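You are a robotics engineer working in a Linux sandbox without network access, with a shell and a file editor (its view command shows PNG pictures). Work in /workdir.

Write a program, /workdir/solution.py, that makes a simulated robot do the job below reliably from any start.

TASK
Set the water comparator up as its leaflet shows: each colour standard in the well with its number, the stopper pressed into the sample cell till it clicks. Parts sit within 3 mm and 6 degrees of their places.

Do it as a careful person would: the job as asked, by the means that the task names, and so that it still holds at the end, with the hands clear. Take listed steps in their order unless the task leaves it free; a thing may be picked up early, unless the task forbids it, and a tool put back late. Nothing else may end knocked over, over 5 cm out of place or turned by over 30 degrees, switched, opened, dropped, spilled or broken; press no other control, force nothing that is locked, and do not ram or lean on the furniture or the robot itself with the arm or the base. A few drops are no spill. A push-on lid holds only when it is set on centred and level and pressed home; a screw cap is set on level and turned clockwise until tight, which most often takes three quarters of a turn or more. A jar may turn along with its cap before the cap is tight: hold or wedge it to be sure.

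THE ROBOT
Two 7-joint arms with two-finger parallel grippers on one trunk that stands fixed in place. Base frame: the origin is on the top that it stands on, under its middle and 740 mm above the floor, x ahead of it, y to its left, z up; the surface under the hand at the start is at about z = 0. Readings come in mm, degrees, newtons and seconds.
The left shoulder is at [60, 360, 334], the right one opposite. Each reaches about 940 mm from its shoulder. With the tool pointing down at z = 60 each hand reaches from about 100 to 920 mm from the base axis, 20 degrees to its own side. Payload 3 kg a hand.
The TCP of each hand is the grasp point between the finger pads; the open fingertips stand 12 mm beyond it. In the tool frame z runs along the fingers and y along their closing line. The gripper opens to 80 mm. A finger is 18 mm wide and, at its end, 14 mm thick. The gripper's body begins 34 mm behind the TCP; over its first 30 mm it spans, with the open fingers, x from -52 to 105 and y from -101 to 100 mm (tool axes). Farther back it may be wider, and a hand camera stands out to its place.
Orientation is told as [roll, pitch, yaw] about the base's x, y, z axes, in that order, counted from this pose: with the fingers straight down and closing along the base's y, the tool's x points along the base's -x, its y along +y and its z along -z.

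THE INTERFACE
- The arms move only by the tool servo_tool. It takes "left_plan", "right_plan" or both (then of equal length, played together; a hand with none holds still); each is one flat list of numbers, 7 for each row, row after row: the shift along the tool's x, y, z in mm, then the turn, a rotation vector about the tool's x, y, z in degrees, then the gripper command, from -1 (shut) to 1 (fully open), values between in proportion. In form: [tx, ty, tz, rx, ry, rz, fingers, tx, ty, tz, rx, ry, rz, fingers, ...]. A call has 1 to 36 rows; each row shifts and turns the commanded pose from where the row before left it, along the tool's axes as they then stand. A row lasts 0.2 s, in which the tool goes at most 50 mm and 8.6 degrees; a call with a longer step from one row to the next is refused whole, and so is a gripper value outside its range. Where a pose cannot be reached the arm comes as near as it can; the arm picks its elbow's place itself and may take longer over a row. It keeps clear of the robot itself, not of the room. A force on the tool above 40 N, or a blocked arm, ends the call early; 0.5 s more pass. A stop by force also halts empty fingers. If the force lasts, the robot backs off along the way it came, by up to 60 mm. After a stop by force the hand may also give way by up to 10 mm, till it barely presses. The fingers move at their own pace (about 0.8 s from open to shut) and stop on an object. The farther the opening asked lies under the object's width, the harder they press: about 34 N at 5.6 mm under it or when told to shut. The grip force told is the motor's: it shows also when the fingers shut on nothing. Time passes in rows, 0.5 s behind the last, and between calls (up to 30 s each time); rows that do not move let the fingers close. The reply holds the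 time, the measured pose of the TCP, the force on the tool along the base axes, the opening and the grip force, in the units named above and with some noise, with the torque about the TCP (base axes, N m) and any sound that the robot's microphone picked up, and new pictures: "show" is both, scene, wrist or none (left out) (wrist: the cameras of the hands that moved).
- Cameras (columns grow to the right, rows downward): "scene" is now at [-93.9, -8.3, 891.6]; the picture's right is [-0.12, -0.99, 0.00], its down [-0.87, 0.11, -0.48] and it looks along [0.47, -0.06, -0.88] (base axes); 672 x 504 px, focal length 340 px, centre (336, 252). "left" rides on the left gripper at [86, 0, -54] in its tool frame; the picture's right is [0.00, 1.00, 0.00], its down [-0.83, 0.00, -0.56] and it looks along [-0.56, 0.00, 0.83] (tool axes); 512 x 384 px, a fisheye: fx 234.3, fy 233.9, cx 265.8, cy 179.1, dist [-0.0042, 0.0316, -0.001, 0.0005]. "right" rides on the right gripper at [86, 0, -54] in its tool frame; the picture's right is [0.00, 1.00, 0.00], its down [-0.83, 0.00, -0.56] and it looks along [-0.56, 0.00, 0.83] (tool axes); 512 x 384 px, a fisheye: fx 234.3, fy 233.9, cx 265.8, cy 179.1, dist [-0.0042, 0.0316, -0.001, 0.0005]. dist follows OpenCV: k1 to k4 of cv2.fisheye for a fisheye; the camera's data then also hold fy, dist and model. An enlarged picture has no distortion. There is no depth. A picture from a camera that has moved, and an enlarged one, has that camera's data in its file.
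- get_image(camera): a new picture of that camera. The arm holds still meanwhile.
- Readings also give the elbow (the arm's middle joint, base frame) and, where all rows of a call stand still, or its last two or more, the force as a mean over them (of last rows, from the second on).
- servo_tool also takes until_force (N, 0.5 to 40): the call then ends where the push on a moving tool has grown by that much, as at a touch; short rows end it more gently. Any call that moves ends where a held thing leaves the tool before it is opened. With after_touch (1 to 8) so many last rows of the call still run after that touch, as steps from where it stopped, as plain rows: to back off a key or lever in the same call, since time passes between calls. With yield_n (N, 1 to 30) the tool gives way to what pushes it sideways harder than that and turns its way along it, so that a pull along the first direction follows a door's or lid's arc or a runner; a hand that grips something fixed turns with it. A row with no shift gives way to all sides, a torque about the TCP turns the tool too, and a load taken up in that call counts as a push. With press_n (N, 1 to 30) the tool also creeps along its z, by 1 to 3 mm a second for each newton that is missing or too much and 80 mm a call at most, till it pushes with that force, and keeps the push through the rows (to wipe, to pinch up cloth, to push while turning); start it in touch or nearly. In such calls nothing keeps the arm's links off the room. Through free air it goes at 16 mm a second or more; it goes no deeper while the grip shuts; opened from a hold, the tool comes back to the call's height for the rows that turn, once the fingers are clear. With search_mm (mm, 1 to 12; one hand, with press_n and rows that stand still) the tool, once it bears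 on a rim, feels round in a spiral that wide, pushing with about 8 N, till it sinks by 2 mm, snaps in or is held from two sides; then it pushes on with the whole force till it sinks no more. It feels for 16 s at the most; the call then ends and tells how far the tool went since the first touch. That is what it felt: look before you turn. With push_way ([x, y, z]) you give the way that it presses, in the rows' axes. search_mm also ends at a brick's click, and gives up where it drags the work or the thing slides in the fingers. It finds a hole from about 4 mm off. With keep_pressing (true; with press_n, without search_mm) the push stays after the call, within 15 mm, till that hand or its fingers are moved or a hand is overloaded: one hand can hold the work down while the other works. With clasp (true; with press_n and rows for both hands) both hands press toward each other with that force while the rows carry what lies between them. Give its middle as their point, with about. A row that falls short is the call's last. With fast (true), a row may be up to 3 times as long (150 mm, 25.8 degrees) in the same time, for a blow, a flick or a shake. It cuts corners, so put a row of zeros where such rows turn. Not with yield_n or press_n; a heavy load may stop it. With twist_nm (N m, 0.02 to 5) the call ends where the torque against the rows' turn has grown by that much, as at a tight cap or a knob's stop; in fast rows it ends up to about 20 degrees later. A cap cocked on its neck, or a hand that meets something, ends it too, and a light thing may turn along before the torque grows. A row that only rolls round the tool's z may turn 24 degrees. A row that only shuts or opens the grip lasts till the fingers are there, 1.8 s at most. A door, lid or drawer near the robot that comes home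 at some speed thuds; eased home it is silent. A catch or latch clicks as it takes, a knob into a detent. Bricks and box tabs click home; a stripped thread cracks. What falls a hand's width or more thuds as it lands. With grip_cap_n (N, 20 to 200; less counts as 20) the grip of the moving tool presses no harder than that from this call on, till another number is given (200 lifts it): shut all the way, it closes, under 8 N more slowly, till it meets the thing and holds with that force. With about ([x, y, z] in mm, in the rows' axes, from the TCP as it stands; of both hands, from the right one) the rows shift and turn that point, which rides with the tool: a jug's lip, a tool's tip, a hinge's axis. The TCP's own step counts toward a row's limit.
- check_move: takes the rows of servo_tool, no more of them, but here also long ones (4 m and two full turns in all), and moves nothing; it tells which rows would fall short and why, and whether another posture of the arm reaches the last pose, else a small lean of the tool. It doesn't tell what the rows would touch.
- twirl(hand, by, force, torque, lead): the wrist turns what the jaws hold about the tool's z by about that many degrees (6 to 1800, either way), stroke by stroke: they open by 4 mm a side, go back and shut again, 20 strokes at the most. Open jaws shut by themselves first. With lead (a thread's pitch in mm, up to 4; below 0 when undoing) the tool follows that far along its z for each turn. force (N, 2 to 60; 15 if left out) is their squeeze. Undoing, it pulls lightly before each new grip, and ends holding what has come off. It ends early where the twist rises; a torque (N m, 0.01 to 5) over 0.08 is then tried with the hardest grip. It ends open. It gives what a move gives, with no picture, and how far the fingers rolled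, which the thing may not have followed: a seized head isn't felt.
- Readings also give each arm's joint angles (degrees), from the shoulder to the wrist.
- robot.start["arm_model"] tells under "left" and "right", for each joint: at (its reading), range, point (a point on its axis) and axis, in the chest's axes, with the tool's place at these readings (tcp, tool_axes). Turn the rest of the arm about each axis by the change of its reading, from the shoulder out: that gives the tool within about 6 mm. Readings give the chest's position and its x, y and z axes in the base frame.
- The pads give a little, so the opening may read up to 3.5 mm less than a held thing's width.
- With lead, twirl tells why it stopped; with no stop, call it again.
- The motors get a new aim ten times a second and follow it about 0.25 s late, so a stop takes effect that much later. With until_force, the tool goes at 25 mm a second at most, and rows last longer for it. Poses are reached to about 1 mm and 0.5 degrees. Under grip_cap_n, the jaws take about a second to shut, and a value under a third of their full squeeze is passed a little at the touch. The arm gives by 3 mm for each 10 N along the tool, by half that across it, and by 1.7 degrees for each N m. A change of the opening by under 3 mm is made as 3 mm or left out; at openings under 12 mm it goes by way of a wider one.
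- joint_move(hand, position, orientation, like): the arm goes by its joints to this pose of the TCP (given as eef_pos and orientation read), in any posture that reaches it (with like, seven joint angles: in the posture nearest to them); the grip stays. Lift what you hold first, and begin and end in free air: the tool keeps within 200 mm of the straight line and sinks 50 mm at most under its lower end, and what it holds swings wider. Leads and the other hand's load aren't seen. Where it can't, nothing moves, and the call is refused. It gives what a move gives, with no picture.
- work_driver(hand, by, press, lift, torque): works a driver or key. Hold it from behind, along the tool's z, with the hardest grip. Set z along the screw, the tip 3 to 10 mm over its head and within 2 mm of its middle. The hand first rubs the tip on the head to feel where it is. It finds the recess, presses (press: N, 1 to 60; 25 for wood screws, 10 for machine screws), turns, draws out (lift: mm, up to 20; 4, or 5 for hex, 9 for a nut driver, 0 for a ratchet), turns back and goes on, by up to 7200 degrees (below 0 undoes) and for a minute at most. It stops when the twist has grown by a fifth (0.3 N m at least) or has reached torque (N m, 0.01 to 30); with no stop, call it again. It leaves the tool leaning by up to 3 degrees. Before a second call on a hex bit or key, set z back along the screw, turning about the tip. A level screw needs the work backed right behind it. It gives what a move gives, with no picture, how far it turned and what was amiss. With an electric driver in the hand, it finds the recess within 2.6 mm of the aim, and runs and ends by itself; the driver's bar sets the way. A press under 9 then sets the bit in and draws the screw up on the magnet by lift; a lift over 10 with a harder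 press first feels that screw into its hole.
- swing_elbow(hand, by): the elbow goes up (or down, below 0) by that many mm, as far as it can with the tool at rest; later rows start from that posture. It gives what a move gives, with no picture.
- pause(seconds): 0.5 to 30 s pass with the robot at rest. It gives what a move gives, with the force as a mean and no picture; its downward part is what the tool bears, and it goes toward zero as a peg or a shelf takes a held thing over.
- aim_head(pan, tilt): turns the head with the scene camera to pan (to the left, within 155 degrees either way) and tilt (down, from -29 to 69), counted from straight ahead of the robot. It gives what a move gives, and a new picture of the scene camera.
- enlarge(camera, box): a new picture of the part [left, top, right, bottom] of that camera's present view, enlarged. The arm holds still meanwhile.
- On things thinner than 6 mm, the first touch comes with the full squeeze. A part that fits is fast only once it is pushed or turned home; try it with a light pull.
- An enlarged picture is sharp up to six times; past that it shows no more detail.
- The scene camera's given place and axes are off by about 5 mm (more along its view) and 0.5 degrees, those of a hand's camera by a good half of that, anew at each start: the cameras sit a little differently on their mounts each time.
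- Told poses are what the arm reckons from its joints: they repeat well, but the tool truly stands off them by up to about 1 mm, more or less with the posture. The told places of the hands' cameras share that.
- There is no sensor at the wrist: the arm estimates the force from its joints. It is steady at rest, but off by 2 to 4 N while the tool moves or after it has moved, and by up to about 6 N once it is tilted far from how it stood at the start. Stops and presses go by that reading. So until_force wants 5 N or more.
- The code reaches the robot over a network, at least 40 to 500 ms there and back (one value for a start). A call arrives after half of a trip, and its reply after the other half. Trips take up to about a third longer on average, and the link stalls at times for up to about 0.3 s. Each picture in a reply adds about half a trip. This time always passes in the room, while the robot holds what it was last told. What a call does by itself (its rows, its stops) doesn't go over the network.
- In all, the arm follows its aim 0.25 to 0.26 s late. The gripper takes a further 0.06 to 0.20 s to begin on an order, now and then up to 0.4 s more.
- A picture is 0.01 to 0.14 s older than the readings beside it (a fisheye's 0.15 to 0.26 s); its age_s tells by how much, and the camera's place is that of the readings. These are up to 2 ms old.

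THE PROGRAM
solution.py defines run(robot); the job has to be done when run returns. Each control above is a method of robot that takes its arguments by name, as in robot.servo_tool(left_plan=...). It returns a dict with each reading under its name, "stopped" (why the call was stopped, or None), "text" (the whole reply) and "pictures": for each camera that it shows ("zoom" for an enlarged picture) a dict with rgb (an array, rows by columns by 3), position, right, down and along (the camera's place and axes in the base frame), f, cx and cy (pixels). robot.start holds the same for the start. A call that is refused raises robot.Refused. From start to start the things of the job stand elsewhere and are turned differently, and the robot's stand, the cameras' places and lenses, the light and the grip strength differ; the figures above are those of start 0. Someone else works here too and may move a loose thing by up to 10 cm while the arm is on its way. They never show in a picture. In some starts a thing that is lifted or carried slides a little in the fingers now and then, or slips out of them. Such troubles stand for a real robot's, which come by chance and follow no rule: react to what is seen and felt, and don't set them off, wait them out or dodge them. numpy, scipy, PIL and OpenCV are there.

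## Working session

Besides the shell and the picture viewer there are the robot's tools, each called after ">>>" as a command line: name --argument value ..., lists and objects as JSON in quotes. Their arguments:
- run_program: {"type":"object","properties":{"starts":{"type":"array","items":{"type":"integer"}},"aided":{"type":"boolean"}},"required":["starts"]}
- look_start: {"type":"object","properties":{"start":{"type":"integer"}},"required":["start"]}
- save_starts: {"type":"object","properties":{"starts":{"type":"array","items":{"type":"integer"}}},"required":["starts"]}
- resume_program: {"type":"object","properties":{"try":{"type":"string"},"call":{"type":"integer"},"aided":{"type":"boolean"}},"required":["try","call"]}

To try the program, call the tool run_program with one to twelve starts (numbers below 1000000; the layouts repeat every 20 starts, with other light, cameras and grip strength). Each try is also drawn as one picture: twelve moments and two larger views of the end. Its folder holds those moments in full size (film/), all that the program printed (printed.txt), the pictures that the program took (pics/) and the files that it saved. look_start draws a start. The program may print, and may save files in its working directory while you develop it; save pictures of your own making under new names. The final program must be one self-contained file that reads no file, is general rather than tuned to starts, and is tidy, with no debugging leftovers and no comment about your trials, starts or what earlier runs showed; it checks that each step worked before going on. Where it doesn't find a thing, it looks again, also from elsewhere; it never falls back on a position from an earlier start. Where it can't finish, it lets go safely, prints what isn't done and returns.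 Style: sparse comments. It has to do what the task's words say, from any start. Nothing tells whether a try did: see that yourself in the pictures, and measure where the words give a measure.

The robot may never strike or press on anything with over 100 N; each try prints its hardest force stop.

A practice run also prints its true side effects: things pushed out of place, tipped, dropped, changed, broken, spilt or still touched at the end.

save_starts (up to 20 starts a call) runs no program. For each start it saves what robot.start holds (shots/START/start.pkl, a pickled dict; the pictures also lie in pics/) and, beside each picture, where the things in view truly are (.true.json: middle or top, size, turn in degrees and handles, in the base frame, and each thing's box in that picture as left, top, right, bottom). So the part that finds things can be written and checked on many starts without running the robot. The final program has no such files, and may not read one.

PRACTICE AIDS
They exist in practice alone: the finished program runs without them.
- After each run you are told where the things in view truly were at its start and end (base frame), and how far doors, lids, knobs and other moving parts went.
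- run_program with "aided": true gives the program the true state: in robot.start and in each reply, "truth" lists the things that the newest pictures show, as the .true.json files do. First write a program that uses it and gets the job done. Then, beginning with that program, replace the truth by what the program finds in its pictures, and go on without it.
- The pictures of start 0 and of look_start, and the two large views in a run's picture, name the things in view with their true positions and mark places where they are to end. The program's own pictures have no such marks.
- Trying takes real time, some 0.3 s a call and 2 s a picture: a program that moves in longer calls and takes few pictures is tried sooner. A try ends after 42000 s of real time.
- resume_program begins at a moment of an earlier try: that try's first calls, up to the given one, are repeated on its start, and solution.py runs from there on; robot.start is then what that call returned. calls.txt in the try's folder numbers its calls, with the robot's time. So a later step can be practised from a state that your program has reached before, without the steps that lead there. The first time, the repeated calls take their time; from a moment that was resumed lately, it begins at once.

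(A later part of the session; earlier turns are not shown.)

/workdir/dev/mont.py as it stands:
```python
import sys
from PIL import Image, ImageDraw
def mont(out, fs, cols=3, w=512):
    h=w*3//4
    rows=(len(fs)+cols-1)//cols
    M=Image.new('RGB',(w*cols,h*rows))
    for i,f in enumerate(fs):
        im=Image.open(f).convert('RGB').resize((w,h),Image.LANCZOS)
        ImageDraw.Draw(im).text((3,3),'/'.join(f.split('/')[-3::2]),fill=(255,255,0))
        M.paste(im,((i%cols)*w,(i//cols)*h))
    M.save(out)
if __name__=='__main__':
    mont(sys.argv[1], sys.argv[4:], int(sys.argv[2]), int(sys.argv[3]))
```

>>> run_program --starts '[0]' --aided true

```text
start 0: the program ran to its end; ended at 26 s after 12 calls; force stops 0; side effects: none; picture: runs/006_start0/film.png
truly, at the start (base frame, mm): orange colour standard middle [367.0, 247.0, 49.0], turned -90.0 degrees; yellow colour standard middle [292.0, 295.0, 49.0], turned -90.0 degrees; green colour standard middle [367.0, 199.0, 49.0], turned -90.0 degrees; teal colour standard middle [292.0, 199.0, 49.0], turned -90.0 degrees; blue colour standard middle [367.0, 295.0, 49.0], turned -90.0 degrees; purple colour standard middle [292.0, 247.0, 49.0], turned -90.0 degrees; sample cell middle [317.0, -313.0, 43.0], turned 125.0 degrees; opal screen middle [442.0, -200.0, 47.0], turned -90.0 degrees; cell stopper middle [410.0, -258.0, 22.0], turned 147.0 degrees; comparator leaflet middle [594.0, -68.0, 133.0], turned -91.0 degrees; blue parts board middle [347.0, 0.0, 18.0], turned -90.0 degrees; comparator block middle [314.0, 0.0, 32.0], turned -90.0 degrees; blue work t-shirt middle [355.0, 568.0, 44.0], its own corners (two of the hem, then the upper outer ends) [[449.0, 577.0, 5.0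], [344.0, 548.0, 2.0], [435.0, 697.0, 12.0], [424.0, 508.0, 1.0]], the middle of its top edge [244.0, 600.0, 5.0], 12% lying open
truly, at the end (base frame, mm): orange colour standard middle [367.0, 247.0, 49.0], turned -90.0 degrees; yellow colour standard middle [292.0, 295.0, 49.0], turned -90.0 degrees; green colour standard middle [367.0, 199.0, 49.0], turned -90.0 degrees; teal colour standard middle [292.0, 199.0, 49.0], turned -90.0 degrees; blue colour standard middle [367.0, 295.0, 49.0], turned -90.0 degrees; purple colour standard middle [292.0, 247.0, 49.0], turned -90.0 degrees; sample cell middle [317.0, -313.0, 43.0], turned 125.0 degrees; opal screen middle [442.0, -200.0, 47.0], turned -90.0 degrees; cell stopper middle [410.0, -258.0, 22.0], turned 147.0 degrees; blue work t-shirt middle [355.0, 568.0, 44.0], its own corners (two of the hem, then the upper outer ends) [[449.0, 577.0, 5.0], [344.0, 548.0, 2.0], [435.0, 697.0, 12.0], [424.0, 508.0, 1.0]], the middle of its top edge [244.0, 600.0, 5.0], 12% lying open; comparator block middle [314.0, 0.0, 32.0], turned -90.0 degrees; blue parts board middle [347.0, 0.0, 18.0], turned -90.0 degrees; comparator leaflet middle [594.0, -68.0, 133.0], turned -91.0 degrees
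d pan, tilt: [-7.1, 61.6]
{'stopped': None, 'text': 'right hand would fall short: row 2 (row 2: joint 5, 7 at its end (1 is at the shoulder); short by 2.0 mm and 43.0 degrees; another posture of the arm reaches the last pose)', 'right hand would fall short': 'row 2 (row 2: joint 5, 7 at its end (1 is at the shoulder); short by 2.0 mm and 43.0 degrees; another posture of the arm reaches the last pose)', 'truth': [{'name': 'orange colour standard', 'centre': [367.0, 247.0, 49.0], 'size': [16.0, 16.0, 74.0], 'yaw': -90.0, 'tilt': 0, 'foot_top_z': [12.0, 86.0]}, {'name': 'yellow colour standard', 'centre': [292.0, 295.0, 49.0], 'size': [16.0, 16.0, 74.0], 'yaw': -90.0, 'tilt': 0, 'foot_top_z': [12.0, 86.0]}, {'name': 'green colour standard', 'centre': [367.0, 199.0, 49.0], 'size': [16.0, 16.0, 74.0], 'yaw': -90.0, 'tilt': 0, 'foot_top_z': [12.0, 86.0]}, {'name': 'teal colour standard', 'centre': [292.0, 199.0, 49.0], 'size': [16.0, 16.0, 74.0], 'yaw': -90.0, 'tilt': 0, 'foot_top_z': [12.0, 86.0]}, {'name': 'blue colour standard', 'centre': [367.0, 295.0, 49.0], 'size': [16.0, 16.0, 74.0], 'yaw': -90.0, 'tilt': 0, 'foot_top_z': [12.0, 86.0]}, {'name': 'purple colour standard', 'centre': [292.0, 247.0, 49.0], 'size': [16.0, 16.0, 74.0], 'yaw': -90.0, 'tilt': 0, 'foot_top_z': [12.0, 86.0]}, {'name': 'sample cell', 'centre': [317.0, -313.0, 43.0], 'size': [24.0, 24.0, 62.0], 'yaw': 125.0, 'tilt': 0, 'foot_top_z': [12.0, 74.0]}, {'name': 'opal screen', 'centre': [442.0, -200.0, 47.0], 'size': [200.0, 4.0, 70.0], 'yaw': -90.0, 'tilt': 0, 'foot_top_z': [12.0, 82.0]}, {'name': 'cell stopper', 'centre': [410.0, -258.0, 22.0], 'size': [25.0, 25.0, 19.0], 'yaw': 147.0, 'tilt': 0, 'foot_top_z': [12.0, 31.0]}, {'name': 'blue work t-shirt', 'centre': [355.0, 568.0, 44.0], 'corners': [[270.0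, 669.0, 2.0], [291.0, 492.0, 61.0], [446.0, 496.0, 3.0], [419.0, 715.0, 7.0]], 'top_z': 144.0, 'own_corners': [[449.0, 577.0, 5.0], [344.0, 548.0, 2.0], [435.0, 697.0, 12.0], [424.0, 508.0, 1.0]], 'lies_open': 0.12, 'neck': [244.0, 600.0, 5.0]}, {'name': 'comparator block', 'centre': [314.0, 0.0, 32.0], 'size': [274.0, 88.0, 40.0], 'yaw': -90.0, 'tilt': 0, 'foot_top_z': [12.0, 52.0]}, {'name': 'blue parts board', 'centre': [347.0, 0.0, 18.0], 'size': [700.0, 260.0, 36.0], 'yaw': -90.0, 'tilt': 0, 'foot_top_z': [0.0, 36.0]}, {'name': 'comparator leaflet', 'centre': [594.0, -68.0, 133.0], 'size': [420.0, 193.0, 265.0], 'yaw': -91.0, 'tilt': 0, 'foot_top_z': [0.0, 265.0]}], 'pictures': {}}
```

```bash
cd /workdir; P=runs/006_start0/pics; head -9 runs/006_start0/printed.txt | cut -c1-250;  python3 dev/mont.py pics/a.png 2 672 $P/*zoom.png; cat $P/*zoom.json
```

```text
left to [400. 450. 300.] -> [399.1, 449.8, 299.5] [-0.1, -0.1, -0.2] F [3.2, -0.6, -0.4] w 80.0 0.1 t 2.0 None []
right to [ 350. -250.  330.] -> [349.6, -250.6, 329.3] [0.0, -0.3, 0.0] F [-0.1, -0.5, -0.9] w 80.0 0.1 t 4.5 None []
[85.70110746230687, -38.04960967483037, 0.0] [330.0, -59.7, 350.2] [85.7, -38.1, 0.1] [80.1, -49.6, -49.3, 166.0, 99.8, 33.0, -96.0]
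right to [330. -60. 350.] -> [329.7, -60.2, 350.2] [85.6, -38.1, 0.2] F [-4.8, 3.3, -2.8] w 30.4 0.1 t 10.0 None []
[-84.52931532739566, -51.744905808574714, 173.04639286088644] [330.1, -59.7, 349.7] [-84.4, -51.8, 173.0] [47.7, -34.6, -20.3, 167.5, 105.8, 56.8, -179.8]
right to [330. -60. 350.] -> [330.1, -59.8, 349.9] [-84.4, -51.8, 173.0] F [-5.2, 3.5, -1.7] w 30.4 0.0 t 15.5 None []
[-85.70110746230687, 38.04960967483038, -179.99999999999997] [329.7, -59.8, 350.5] [-85.6, 38.1, -179.9] [77.5, -47.7, -47.1, 166.2, 100.4, 35.3, 84.6]
right to [330. -60. 350.] -> [330.6, -60.0, 349.6] [-85.6, 38.2, -179.9] F [-4.3, 4.6, -2.5] w 30.4 0.0 t 25.2 None []
t: 25.2
{"position": [-93.9, -8.3, 891.6], "right": [-0.1237, -0.9923, 0.0], "down": [-0.8726, 0.1087, -0.4762], "along": [0.4725, -0.0589, -0.8794], "f": 1268.1, "cx": 209.1, "cy": 485.3, "age_s": 0.046}{"position": [-93.9, -8.3, 891.6], "right": [-0.1237, -0.9923, 0.0], "down": [-0.8726, 0.1087, -0.4762], "along": [0.4725, -0.0589, -0.8794], "f": 1268.1, "cx": 209.1, "cy": 485.3, "age_s": 0.031}{"position": [-93.9, -8.3, 891.6], "right": [-0.1237, -0.9923, 0.0], "down": [-0.8726, 0.1087, -0.4762], "along": [0.4725, -0.0589, -0.8794], "f": 1268.1, "cx": 209.1, "cy": 485.3, "age_s": 0.04}
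```

View /workdir/pics/a.png

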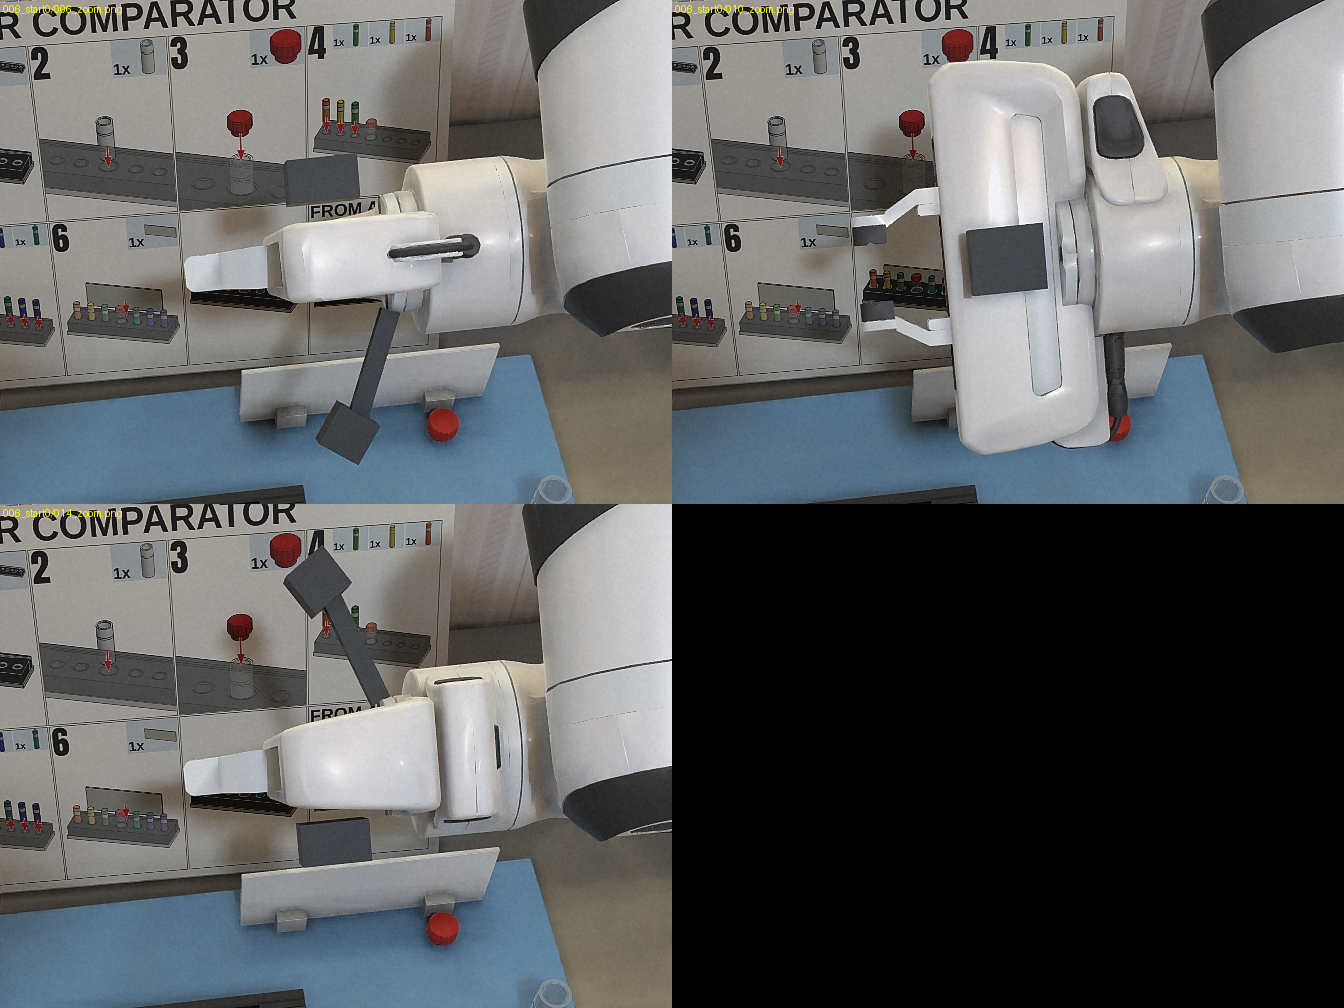

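```bash
cd /workdir
cat > dev/cam.py <<'EOF'
import numpy as np, json, cv2
from PIL import Image
def load(f):
    f=f[:-4] if f.endswith('.png') else f
    p=json.load(open(f+'.json'))
    for k in ('position','right','down','along','dist'):
        if k in p: p[k]=np.array(p[k])
    p['rgb']=np.array(Image.open(f+'.png').convert('RGB'))
    return p
def proj(p,P):
    d=np.asarray(P,float)-p['position']
    x,y,z=d@p['right'],d@p['down'],d@p['along']
    if 'dist' in p:
        r=np.hypot(x,y)+1e-9; t=np.arctan2(r,z); k=p['dist']; t2=t*t
        s=t*(1+t2*(k[0]+t2*(k[1]+t2*(k[2]+t2*k[3]))))/r
        return np.stack([p['cx']+p['f']*x*s,p['cy']+p['fy']*y*s],-1)
    return np.stack([p['cx']+p['f']*x/z,p['cy']+p['f']*y/z],-1)
def rect(p,x0,x1,y0,y1,z,s):
    xs=np.arange(x1,x0,-1/s); ys=np.arange(y1,y0,-1/s)
    X,Y=np.meshgrid(xs,ys,indexing='ij')
    uv=proj(p,np.stack([X,Y,np.full_like(X,z)],-1)).astype(np.float32)
    return cv2.remap(p['rgb'],uv[...,0],uv[...,1],cv2.INTER_CUBIC)
EOF
python3 -c "
import sys; sys.path.insert(0,'dev')
from cam import *
ims=[rect(load(f),260,370,-150,150,52,4) for f in ['runs/002_start0/pics/009_zoom','runs/004_start0/pics/003_left','runs/004_start0/pics/005_zoom']]
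for im in ims:
    im[:]=np.clip(255*(im/255.)**0.6,0,255)
    for y in range(-150,151,10): cv2.line(im,((150-y)*4,0),((150-y)*4,12 if y%50 else 25),(255,255,0))
    for x in range(260,371,10): cv2.line(im,(0,(370-x)*4),(12 if x%50 else 25,(370-x)*4),(255,255,0))
Image.fromarray(np.vstack(ims)).save('pics/a.png')
"
```

```text
(no output)
```

View /workdir/pics/a.png

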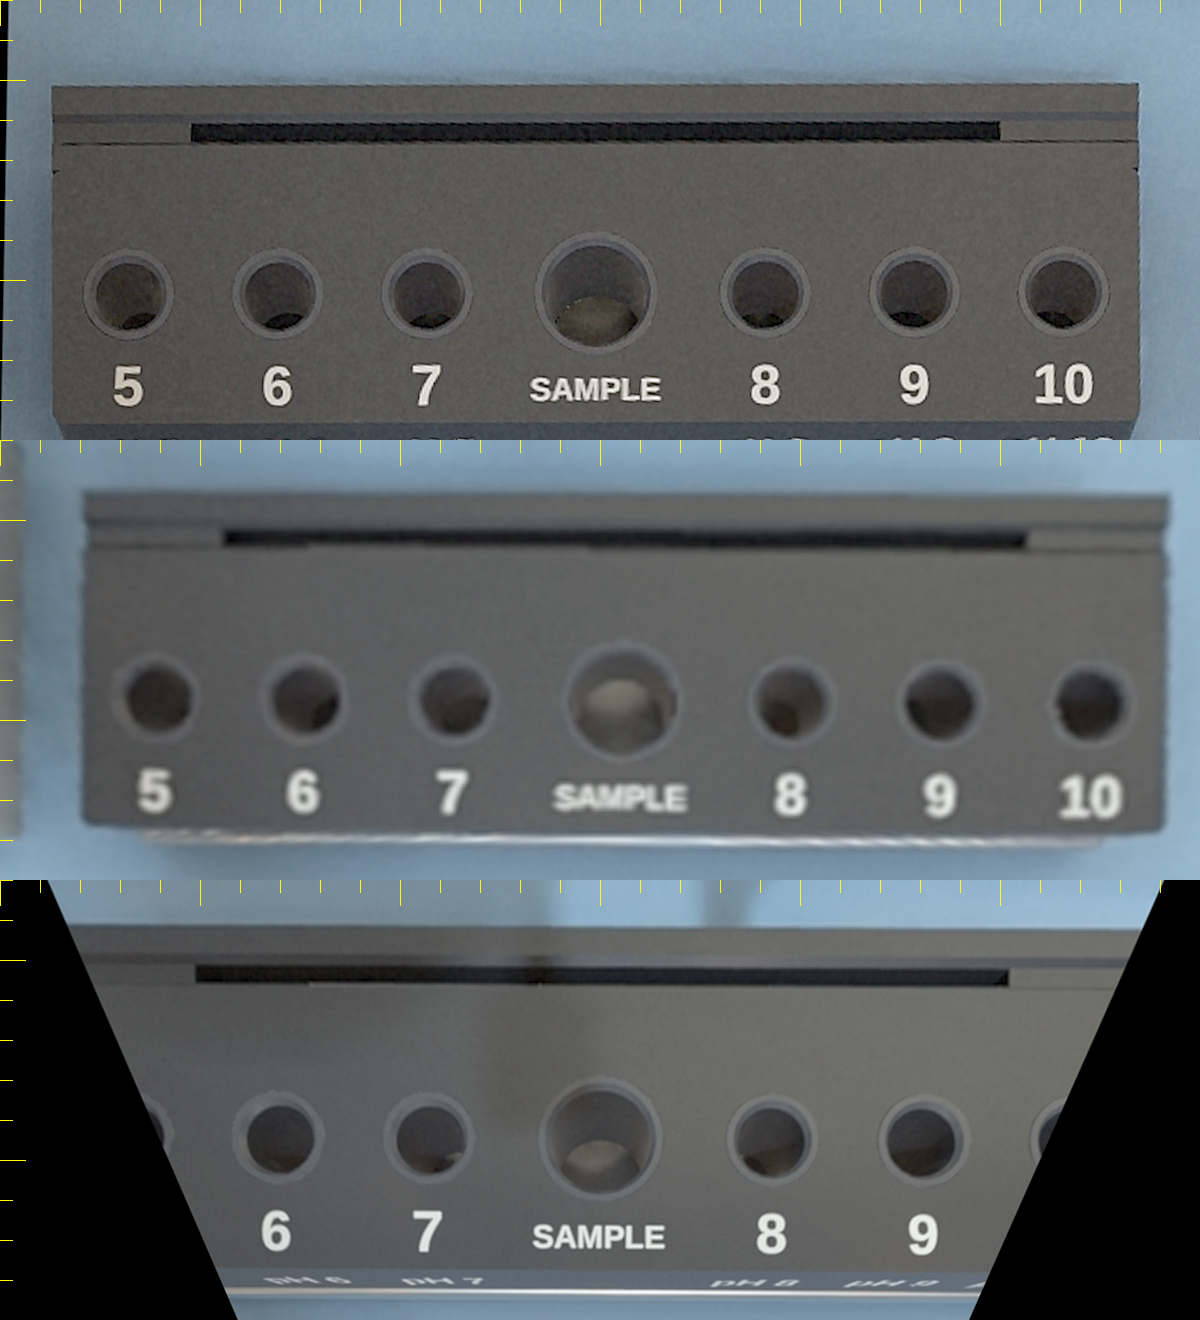

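```bash
cd /workdir; cat > dev/lib0.py <<'EOF'
import numpy as np
from scipy.spatial.transform import Rotation as Rot
R0 = np.diag([-1.0, 1.0, -1.0])
def rpy(r=0, p=0, y=0):
    return Rot.from_euler('xyz', [r, p, y], degrees=True).as_matrix() @ R0
def extra(o):
    return [l for l in o['text'].split('\n') if not l.startswith(('t:', 'left_', 'right_', 'chest', 'head pan'))]
class Bot:
    def __init__(s, robot):
        s.r = robot; s.last = robot.start; s.g = {h: robot.start[h+'_grip_width']/40-1 if robot.start[h+'_grip_force']<5 else -1.0 for h in ('left','right')}
        s.cmd = {h: s.pose(h) for h in s.g}; s.T = {}; s.note(robot.start)
    def note(s, o):
        for t in o.get('truth', []): s.T[t['name'].replace(' colour standard', '')] = t
    def call(s, name, **k):
        o = getattr(s.r, name)(**k)
        if 'left_eef_pos' in o: s.last = o
        s.note(o)
        return o
    def pose(s, h):
        return np.array(s.last[h + '_eef_pos']), rpy(*s.last[h + '_orientation'])
    def go(s, h, p=None, R=None, width=None, step=40, hold=0, **k):
        p0, Ra = s.cmd[h]
        p = p0 if p is None else np.array(p, float); R = Ra if R is None else R
        if width is not None: s.g[h] = width / 40 - 1
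        rv = Rot.from_matrix(Ra.T @ R).as_rotvec()
        n = int(max(1, np.ceil(np.linalg.norm(p - p0) / step), np.ceil(np.degrees(np.linalg.norm(rv)) / 8)))
        rows = []
        for i in range(n):
            Ri = Ra @ Rot.from_rotvec(rv * i / n).as_matrix()
            rows += list(Ri.T @ (p - p0) / n) + list(np.degrees(rv) / n) + [s.g[h]]
        rows += ([0] * 6 + [s.g[h]]) * hold
        o = s.call('servo_tool', **{h + '_plan': [float(v) for v in rows]}, **k)
        s.cmd[h] = (p, R)
        if o['stopped'] or 'press_n' in k or np.linalg.norm(s.pose(h)[0]-p) > 4: s.cmd[h] = s.pose(h)
        print(h[0], np.round(p, 1), '->', o[h + '_eef_pos'], o[h + '_orientation'], 'F', o[h + '_contact_force'], 'w', o[h + '_grip_width'], o[h + '_grip_force'], 't', o['t'], o['stopped'] or '', extra(o) or '')
        return o
    def tr(s, n):
        t = s.T[n]; print('   TRUE', n, t['centre'], 'yaw', t['yaw'], 'tilt', t['tilt'], t['foot_top_z'])
        return np.array(t['centre'])
EOF
cat > dev/e3.py <<'EOF'
def run(robot):
    b = Bot(robot)
    b.go('left', [400,400,300], rpy())
    b.go('right', [380,-300,300], rpy(), show='scene')
    B = b.tr('comparator block'); W = np.array([B[0]-10, B[1], 52])
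    up = lambda p, z: np.array([p[0], p[1], z])
    c = b.tr('sample cell')
    h='right'
    b.go(h, up(c,130), rpy(), width=50, hold=2, show='wrist')
    c = b.tr('sample cell')
    b.go(h, up(c,c[2]+21), hold=2)
    b.go(h, width=0)
    b.go(h, up(c,125), hold=2, show='wrist')
    b.go(h, up(W,125), hold=3, show='wrist'); b.tr('sample cell')
    b.call('enlarge', camera=h, box=[166,150,366,300])
    b.go(h, up(W,108), hold=2)
    b.go(h, up(W,55), until_force=8, step=5, show='wrist'); b.tr('sample cell')
    b.go(h, hold=3)
    b.go(h, width=40)
    b.go(h, up(W,160), show='wrist'); b.tr('sample cell')
    c = b.tr('cell stopper')
    b.go(h, up(c,130), rpy(0,-25,0), width=45, hold=2, show='wrist')
    c = b.tr('cell stopper')
    b.go(h, up(c,60), hold=2)
    b.go(h, up(c,28), hold=2, until_force=8, step=5, show='both')
    b.go(h, width=0)
    b.go(h, up(c,125), hold=2, show='wrist'); b.tr('cell stopper')
    b.go(h, up(W,125), hold=3, show='wrist'); b.tr('cell stopper')
    b.call('enlarge', camera=h, box=[166,150,366,300])
    b.go(h, up(W,105), hold=2)
    b.go(h, up(W,70), until_force=6, step=2, show='wrist'); b.tr('cell stopper')
    b.go(h, up(W,70), until_force=24, step=1, show='wrist'); b.tr('cell stopper')
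    b.go(h, hold=3)
    b.go(h, width=40)
    b.go(h, up(W,160), show='wrist'); b.tr('cell stopper')
    b.go(h, [380,-330,300], rpy())
    h='left'
    for n, dy in [('orange',116),('yellow',79),('green',42),('teal',-42),('blue',-79),('purple',-116)]:
        c = b.tr(n)
        b.go(h, up(c,130), rpy(), width=30, hold=2, show='wrist')
        c = b.tr(n)
        b.go(h, up(c,76), hold=2)
        b.go(h, width=0)
        b.go(h, up(c,165), hold=2)
        w = W+[0,dy,0]
        b.go(h, up(w,165), hold=1)
        b.go(h, up(w,122), hold=3, show='wrist'); b.tr(n)
        if n=='orange': b.call('enlarge', camera=h, box=[166,150,366,300])
        b.go(h, up(w,70), until_force=8, step=5)
        b.go(h, width=23)
        b.go(h, up(w,130), show='wrist'); b.tr(n)
    b.go(h, [400,400,300], rpy())
    h='right'
    c = b.tr('opal screen')
    b.go(h, up(c-[20,0,0],200), rpy(0,0,90), width=30, hold=2, show='wrist')
    b.go(h, up(c,110), hold=2, show='wrist')
    b.go(h, up(c,76), hold=2, until_force=8, step=5, show='both')
    b.go(h, width=0)
    b.go(h, up(c,135), hold=2)
    S = W+[40,0,0]
    b.go(h, up(S,135), hold=3, show='both'); b.tr('opal screen')
    b.go(h, up(S,120), hold=3, show='wrist')
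    b.go(h, up(S,70), until_force=8, step=5, show='wrist'); b.tr('opal screen')
    b.go(h, width=14)
    b.go(h, up(S,160), show='wrist'); b.tr('opal screen')
    b.go(h, [380,-330,300], rpy(), show='scene')
    b.call('enlarge', camera='scene', box=[260,235,372,319])
EOF
cat dev/lib0.py dev/e3.py > solution.py
```

```text
(no output)
```

>>> run_program --starts '[0]' --aided true

```text
start 0: the program ran to its end; ended at 198 s after 95 calls; force stops 0; side effects: none; picture: runs/007_start0/film.png
truly, at the start (base frame, mm): orange colour standard middle [367.0, 247.0, 49.0], turned -90.0 degrees; yellow colour standard middle [292.0, 295.0, 49.0], turned -90.0 degrees; green colour standard middle [367.0, 199.0, 49.0], turned -90.0 degrees; teal colour standard middle [292.0, 199.0, 49.0], turned -90.0 degrees; blue colour standard middle [367.0, 295.0, 49.0], turned -90.0 degrees; purple colour standard middle [292.0, 247.0, 49.0], turned -90.0 degrees; sample cell middle [317.0, -313.0, 43.0], turned 125.0 degrees; opal screen middle [442.0, -200.0, 47.0], turned -90.0 degrees; cell stopper middle [410.0, -258.0, 22.0], turned 147.0 degrees; comparator leaflet middle [594.0, -68.0, 133.0], turned -91.0 degrees; blue parts board middle [347.0, 0.0, 18.0], turned -90.0 degrees; comparator block middle [314.0, 0.0, 32.0], turned -90.0 degrees; blue work t-shirt middle [355.0, 568.0, 44.0], its own corners (two of the hem, then the upper outer ends) [[449.0, 577.0, 5.0], [344.0, 548.0, 2.0], [435.0, 697.0, 12.0], [424.0, 508.0, 1.0]], the middle of its top edge [244.0, 600.0, 5.0], 12% lying open
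truly, at the end (base frame, mm): orange colour standard middle [307.0, 65.0, 61.0], turned -90.0 degrees; yellow colour standard middle [294.0, 250.0, 49.0], turned -90.0 degrees; green colour standard middle [370.0, 155.0, 49.0], turned -89.0 degrees; teal colour standard middle [310.0, -93.0, 61.0], turned -96.0 degrees; blue colour standard middle [310.0, -130.0, 61.0], turned -96.0 degrees; purple colour standard middle [90.0, -279.0, 8.0], turned 46.0 degrees; sample cell middle [309.0, -52.0, 55.0], turned 121.0 degrees; opal screen middle [406.0, 2.0, 14.0], turned -88.0 degrees; cell stopper middle [309.0, -52.0, 88.0], turned 143.0 degrees; blue work t-shirt middle [355.0, 568.0, 44.0], its own corners (two of the hem, then the upper outer ends) [[449.0, 577.0, 5.0], [344.0, 548.0, 2.0], [435.0, 697.0, 12.0], [424.0, 508.0, 1.0]], the middle of its top edge [244.0, 600.0, 5.0], 12% lying open; comparator block middle [319.0, -51.0, 32.0], turned -89.0 degrees; comparator leaflet middle [594.0, -68.0, 133.0], turned -91.0 degrees; blue parts board middle [352.0, -45.0, 18.0], turned -89.0 degrees
 TRUE opal screen [449.0, -244.0, 47.0] yaw -89.0 tilt 0 [12.0, 82.0]
r [ 429. -244.  200.] -> [429.1, -243.2, 199.6] [-0.1, 0.2, 90.0] F [-1.1, 1.3, -0.6] w 29.8 0.1 t 175.1  ["right joints allow a turn about the tool's z of: [230.0, -140.0]"]
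r [ 449. -244.  110.] -> [449.0, -243.6, 109.0] [-0.1, 0.2, 90.0] F [-0.9, 0.5, -0.3] w 29.8 0.1 t 177.2  ["right joints allow a turn about the tool's z of: [190.0, -140.0]"]
r [ 449. -244.   76.] -> [448.7, -244.0, 74.9] [-0.1, 0.2, 90.0] F [-0.6, 1.0, -0.5] w 29.8 0.1 t 180.2  ["right joints allow a turn about the tool's z of: [240.0, -180.0]"]
r [ 449. -244.   76.] -> [448.7, -244.0, 74.9] [-0.2, 0.2, 90.1] F [0.0, 0.8, -0.6] w 4.0 34.0 t 181.9  ["right joints allow a turn about the tool's z of: [240.0, -180.0]"]
r [ 449. -244.  135.] -> [448.9, -243.6, 133.9] [-0.1, 0.2, 90.0] F [-0.8, -0.1, -2.0] w 4.0 33.8 t 183.7  ["right joints allow a turn about the tool's z of: [190.0, -130.0]"]
r [344.   0. 135.] -> [343.4, 0.2, 133.4] [-0.1, 0.2, 90.0] F [-0.9, 0.0, -2.7] w 4.0 33.9 t 186.7  ["right joints allow a turn about the tool's z of: [150.0, -210.0]"]
   TRUE opal screen [343.0, 1.0, 105.0] yaw -90.0 tilt 0 [70.0, 140.0]
r [344.   0. 120.] -> [343.5, 0.3, 118.1] [-0.1, 0.2, 90.0] F [-1.2, 0.1, -2.3] w 4.0 33.9 t 188.8  ["right joints allow a turn about the tool's z of: [150.0, -210.0]"]
r [344.   0.  70.] -> [344.0, 0.6, 114.9] [-0.1, 0.2, 90.0] F [-1.5, 0.7, -1.2] w 4.0 33.9 t 190.5 stopped in row 3 (right hand): the force on the tool changed by as much as was asked; the commanded pose now lies on the row's line, as far along as the tool got ["right joints allow a turn about the tool's z of: [150.0, -210.0]", "stopped in row 3 (right hand): the force on the tool changed by as much as was asked; the commanded pose now lies on the row's line, as far along as the tool got"]
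   TRUE opal screen [344.0, 1.0, 87.0] yaw -90.0 tilt 0 [52.0, 122.0]
r [344.    0.6 114.9] -> [343.9, 0.6, 114.8] [-0.1, 0.2, 90.0] F [-1.6, 0.7, -0.8] w 14.0 0.0 t 192.0  ["right joints allow a turn about the tool's z of: [150.0, -210.0]"]
r [344.   0. 160.] -> [344.0, -0.4, 160.1] [-0.1, 0.2, 90.0] F [-0.1, 0.9, -2.1] w 14.0 0.1 t 193.4  ["right joints allow a turn about the tool's z of: [150.0, -210.0]"]
   TRUE opal screen [406.0, 2.0, 15.0] yaw -88.0 tilt 88 [12.0, 18.0]
r [ 380. -330.  300.] -> [379.2, -331.3, 299.5] [0.1, 0.0, 0.0] F [0.1, 1.0, 0.2] w 14.0 0.1 t 196.9  ["right joints allow a turn about the tool's z of: [150.0, -270.0]"]
```

```bash
cd /workdir; sed -i 's/if not l.startswith((.t:., /if "joints allow" not in l and not l.startswith(("t:", "stopped", /; s/o\[.stopped.\] or ../(o["stopped"] or "")[:75]/' dev/lib0.py; sed -E 's/\["(right|left) joints allow[^]]*\]"\]?//; s/stopped in row ([0-9]+)[^"]*/STOP\1/g' runs/007_start0/printed.txt | head -62 | cut -c1-220
```

```text
l [400. 400. 300.] -> [399.7, 400.0, 300.1] [-0.1, -0.1, -0.1] F [3.0, -1.6, -2.4] w 80.0 0.1 t 1.8  
r [ 380. -300.  300.] -> [380.3, -300.3, 299.3] [0.0, 0.0, 0.0] F [-0.5, -1.2, 0.1] w 80.0 0.2 t 4.9  
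   TRUE comparator block [314.0, 0.0, 32.0] yaw -90.0 tilt 0 [12.0, 52.0]
   TRUE sample cell [317.0, -313.0, 43.0] yaw 125.0 tilt 0 [12.0, 74.0]
r [ 317. -313.  130.] -> [318.6, -313.2, 131.3] [0.0, 0.0, 0.0] F [-1.7, 0.2, -0.5] w 50.0 0.1 t 8.3  
   TRUE sample cell [317.0, -313.0, 43.0] yaw 125.0 tilt 0 [12.0, 74.0]
r [ 317. -313.   64.] -> [317.5, -313.3, 65.0] [0.0, 0.0, 0.0] F [-0.6, 1.7, -0.2] w 50.0 0.0 t 11.0  
r [ 317. -313.   64.] -> [317.5, -313.3, 65.1] [0.0, 0.0, 0.0] F [-0.7, 1.2, 0.1] w 23.8 33.8 t 12.6  
r [ 317. -313.  125.] -> [317.0, -312.8, 122.6] [0.0, 0.0, 0.0] F [-1.3, 0.8, -0.7] w 23.8 33.6 t 14.0  ["right hand out of reach, approached as far as the arm can: row 2 (row 2: the arm would meet the robot's body; shor
r [304.   0. 125.] -> [303.8, 0.1, 122.6] [0.0, 0.0, 0.0] F [-1.1, -0.6, -0.9] w 23.8 33.9 t 17.4  
   TRUE sample cell [303.0, 0.0, 100.0] yaw 127.0 tilt 1 [69.0, 132.0]
r [304.   0. 108.] -> [305.0, -0.4, 105.3] [0.0, 0.0, 0.0] F [-0.7, 0.7, -0.5] w 23.8 33.5 t 19.7  
r [304.   0.  55.] -> [304.5, -0.0, 103.1] [0.0, 0.0, 0.0] F [-1.2, 1.3, -1.9] w 23.8 34.0 t 21.2 STOP2"STOP2"]
   TRUE sample cell [304.0, 0.0, 81.0] yaw 127.0 tilt 0 [50.0, 112.0]
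r [304.5  -0.  103.1] -> [304.6, 0.1, 103.1] [0.0, 0.0, 0.0] F [-1.3, 1.2, -2.1] w 23.8 34.4 t 23.1  
r [304.5  -0.  103.1] -> [304.6, 0.1, 103.1] [0.0, 0.0, 0.0] F [-1.1, 1.3, -1.9] w 39.8 0.0 t 24.4  
r [304.   0. 160.] -> [304.3, 0.3, 160.5] [0.1, -0.1, 0.0] F [-0.8, 0.7, -1.2] w 39.8 0.0 t 25.8  
   TRUE sample cell [304.0, 0.0, 55.0] yaw 127.0 tilt 0 [24.0, 86.0]
   TRUE cell stopper [410.0, -258.0, 22.0] yaw 147.0 tilt 0 [12.0, 31.0]
r [ 410. -258.  130.] -> [410.1, -257.7, 129.1] [0.0, -25.1, 0.2] F [-1.8, 1.7, -1.0] w 44.8 0.1 t 29.0  
   TRUE cell stopper [410.0, -258.0, 22.0] yaw 147.0 tilt 0 [12.0, 31.0]
r [ 410. -258.   60.] -> [410.5, -258.0, 60.1] [0.0, -25.1, 0.2] F [-2.8, 2.5, -0.3] w 44.8 0.0 t 30.9  
r [ 410. -258.   28.] -> [410.4, -257.6, 27.9] [0.0, -25.1, 0.2] F [-1.9, 1.4, 0.3] w 44.8 0.1 t 33.7  
r [ 410. -258.   28.] -> [410.4, -257.5, 27.8] [0.0, -25.0, 0.2] F [-1.8, 1.4, 0.4] w 23.8 34.3 t 35.6  
r [ 410. -258.  125.] -> [410.2, -257.6, 125.0] [0.0, -25.1, 0.1] F [-2.4, 2.6, -1.2] w 23.8 33.3 t 37.6  
   TRUE cell stopper [410.0, -257.0, 119.0] yaw 147.0 tilt 0 [109.0, 128.0]
r [304.   0. 125.] -> [304.3, 0.8, 125.1] [0.0, -25.1, 0.1] F [-1.9, 3.0, -0.4] w 23.8 33.8 t 40.7  
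   TRUE cell stopper [304.0, 1.0, 119.0] yaw 147.0 tilt 0 [109.0, 128.0]
r [304.   0. 105.] -> [303.8, 0.9, 105.6] [0.0, -25.0, 0.1] F [-2.3, 1.6, -0.3] w 23.8 34.2 t 43.0  
r [304.   0.  70.] -> [304.4, 1.0, 101.1] [0.0, -25.1, 0.2] F [-1.2, 1.1, -0.5] w 23.8 33.4 t 45.0 STOP5"STOP5"]
   TRUE cell stopper [304.0, 1.0, 95.0] yaw 147.0 tilt 0 [85.0, 104.0]
r [304.   0.  70.] -> [304.7, 0.7, 94.2] [0.0, -25.1, 0.1] F [-1.6, 0.6, 2.3] w 23.8 34.5 t 49.2 STOP15"STOP15"]
   TRUE cell stopper [304.0, 1.0, 88.0] yaw 147.0 tilt 0 [78.0, 97.0]
r [304.7   0.7  94.2] -> [304.8, 0.7, 94.2] [0.0, -25.1, 0.1] F [-1.2, 1.1, 0.9] w 23.8 34.0 t 51.2  
r [304.7   0.7  94.2] -> [304.8, 0.7, 94.2] [0.0, -25.1, 0.2] F [-1.0, 1.2, -0.1] w 39.8 0.1 t 52.5  
r [304.   0. 160.] -> [303.5, 0.0, 159.5] [0.0, -25.0, 0.2] F [-2.2, 1.6, -1.2] w 39.8 0.1 t 53.8  
   TRUE cell stopper [304.0, 1.0, 88.0] yaw 147.0 tilt 0 [78.0, 97.0]
r [ 380. -330.  300.] -> [380.3, -329.2, 299.2] [-0.2, -0.1, 0.0] F [0.1, 0.6, -0.3] w 39.8 0.0 t 57.7  
   TRUE orange [367.0, 247.0, 49.0] yaw -90.0 tilt 0 [12.0, 86.0]
l [367. 247. 130.] -> [366.5, 246.3, 129.9] [0.2, 0.0, 0.0] F [2.0, 0.8, -0.9] w 29.8 0.1 t 60.3  
   TRUE orange [367.0, 247.0, 49.0] yaw -90.0 tilt 0 [12.0, 86.0]
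l [367. 247.  76.] -> [366.9, 246.6, 75.8] [0.1, 0.1, 0.0] F [3.4, -0.2, -0.9] w 29.8 0.0 t 62.2  
l [367. 247.  76.] -> [366.8, 246.6, 75.7] [0.1, 0.0, 0.0] F [3.4, -0.2, -0.7] w 16.4 34.0 t 63.5  
l [367. 247. 165.] -> [366.9, 246.1, 165.0] [0.1, 0.1, 0.0] F [1.3, 0.4, -1.4] w 16.4 33.9 t 65.4  
l [304. 116. 165.] -> [303.6, 115.3, 164.7] [0.1, 0.0, 0.0] F [3.4, 1.7, -1.3] w 16.4 33.9 t 67.5  
l [304. 116. 122.] -> [303.7, 115.7, 121.8] [0.1, 0.0, 0.0] F [2.5, 0.8, -0.2] w 16.4 34.1 t 69.7  
   TRUE orange [304.0, 116.0, 95.0] yaw -90.0 tilt 0 [58.0, 132.0]
l [304. 116.  70.] -> [304.6, 114.9, 87.6] [0.1, 0.1, 0.0] F [2.4, -0.8, -0.8] w 16.4 33.5 t 73.2 STOP9"STOP9"]
l [304.6 114.9  87.6] -> [304.5, 114.9, 87.5] [0.1, 0.1, 0.0] F [2.6, -1.0, -0.4] w 23.4 0.0 t 74.6  
l [304. 116. 130.] -> [304.1, 115.8, 129.7] [0.0, 0.1, 0.0] F [2.6, -0.2, -2.2] w 23.4 0.0 t 75.9  
   TRUE orange [304.0, 116.0, 61.0] yaw -90.0 tilt 0 [24.0, 98.0]
   TRUE yellow [292.0, 295.0, 49.0] yaw -90.0 tilt 0 [12.0, 86.0]
l [292. 295. 130.] -> [295.6, 250.1, 129.5] [0.3, 0.0, 0.1] F [1.7, -0.2, -1.4] w 30.4 0.0 t 78.4  ['left hand out of reach, approached as far as the arm can: row 4 (row 4: joint 4 at its end (1 is at the shoulder); shor
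   TRUE yellow [292.0, 295.0, 49.0] yaw -90.0 tilt 0 [12.0, 86.0]
l [292. 295.  76.] -> [295.9, 254.2, 124.8] [0.2, 0.1, 0.1] F [2.0, -0.4, -1.0] w 30.4 0.1 t 79.7  ['left hand out of reach, approached as far as the arm can: row 1 (row 1: joint 4 at its end (1 is at the shoulder); shor
l [295.9 254.2 124.8] -> [296.0, 254.1, 124.8] [0.2, 0.1, 0.1] F [2.0, -0.4, -1.0] w 0.0 24.0 t 81.3  
l [292. 295. 165.] -> [297.6, 259.3, 131.4] [0.2, 0.6, 0.1] F [2.0, -1.2, -0.5] w 0.0 23.5 t 82.5  ['left hand out of reach, approached as far as the arm can: row 1 (row 1: joint 2, 4 at its end (1 is at the shoulder); s
l [304.  79. 165.] -> [301.7, 124.2, 157.0] [0.4, 0.7, 0.1] F [2.7, -0.2, -1.8] w 0.0 24.0 t 84.2  ["left hand out of reach, approached as far as the arm can: row 4 (row 4: the arm would meet the robot's body; short by 9
l [304.  79. 122.] -> [303.5, 79.8, 121.4] [0.2, 0.6, 0.1] F [2.1, 0.9, -0.4] w 0.0 24.3 t 86.6  
   TRUE yellow [292.0, 295.0, 49.0] yaw -90.0 tilt 0 [12.0, 86.0]
l [304.  79.  70.] -> [304.4, 80.6, 69.7] [0.3, 0.6, 0.0] F [3.4, -0.4, -1.5] w 0.0 23.7 t 89.9  
l [304.  79.  70.] -> [304.2, 75.3, 69.8] [0.4, 0.6, -0.1] F [3.7, -13.3, -3.7] w 21.0 0.1 t 91.4  
```

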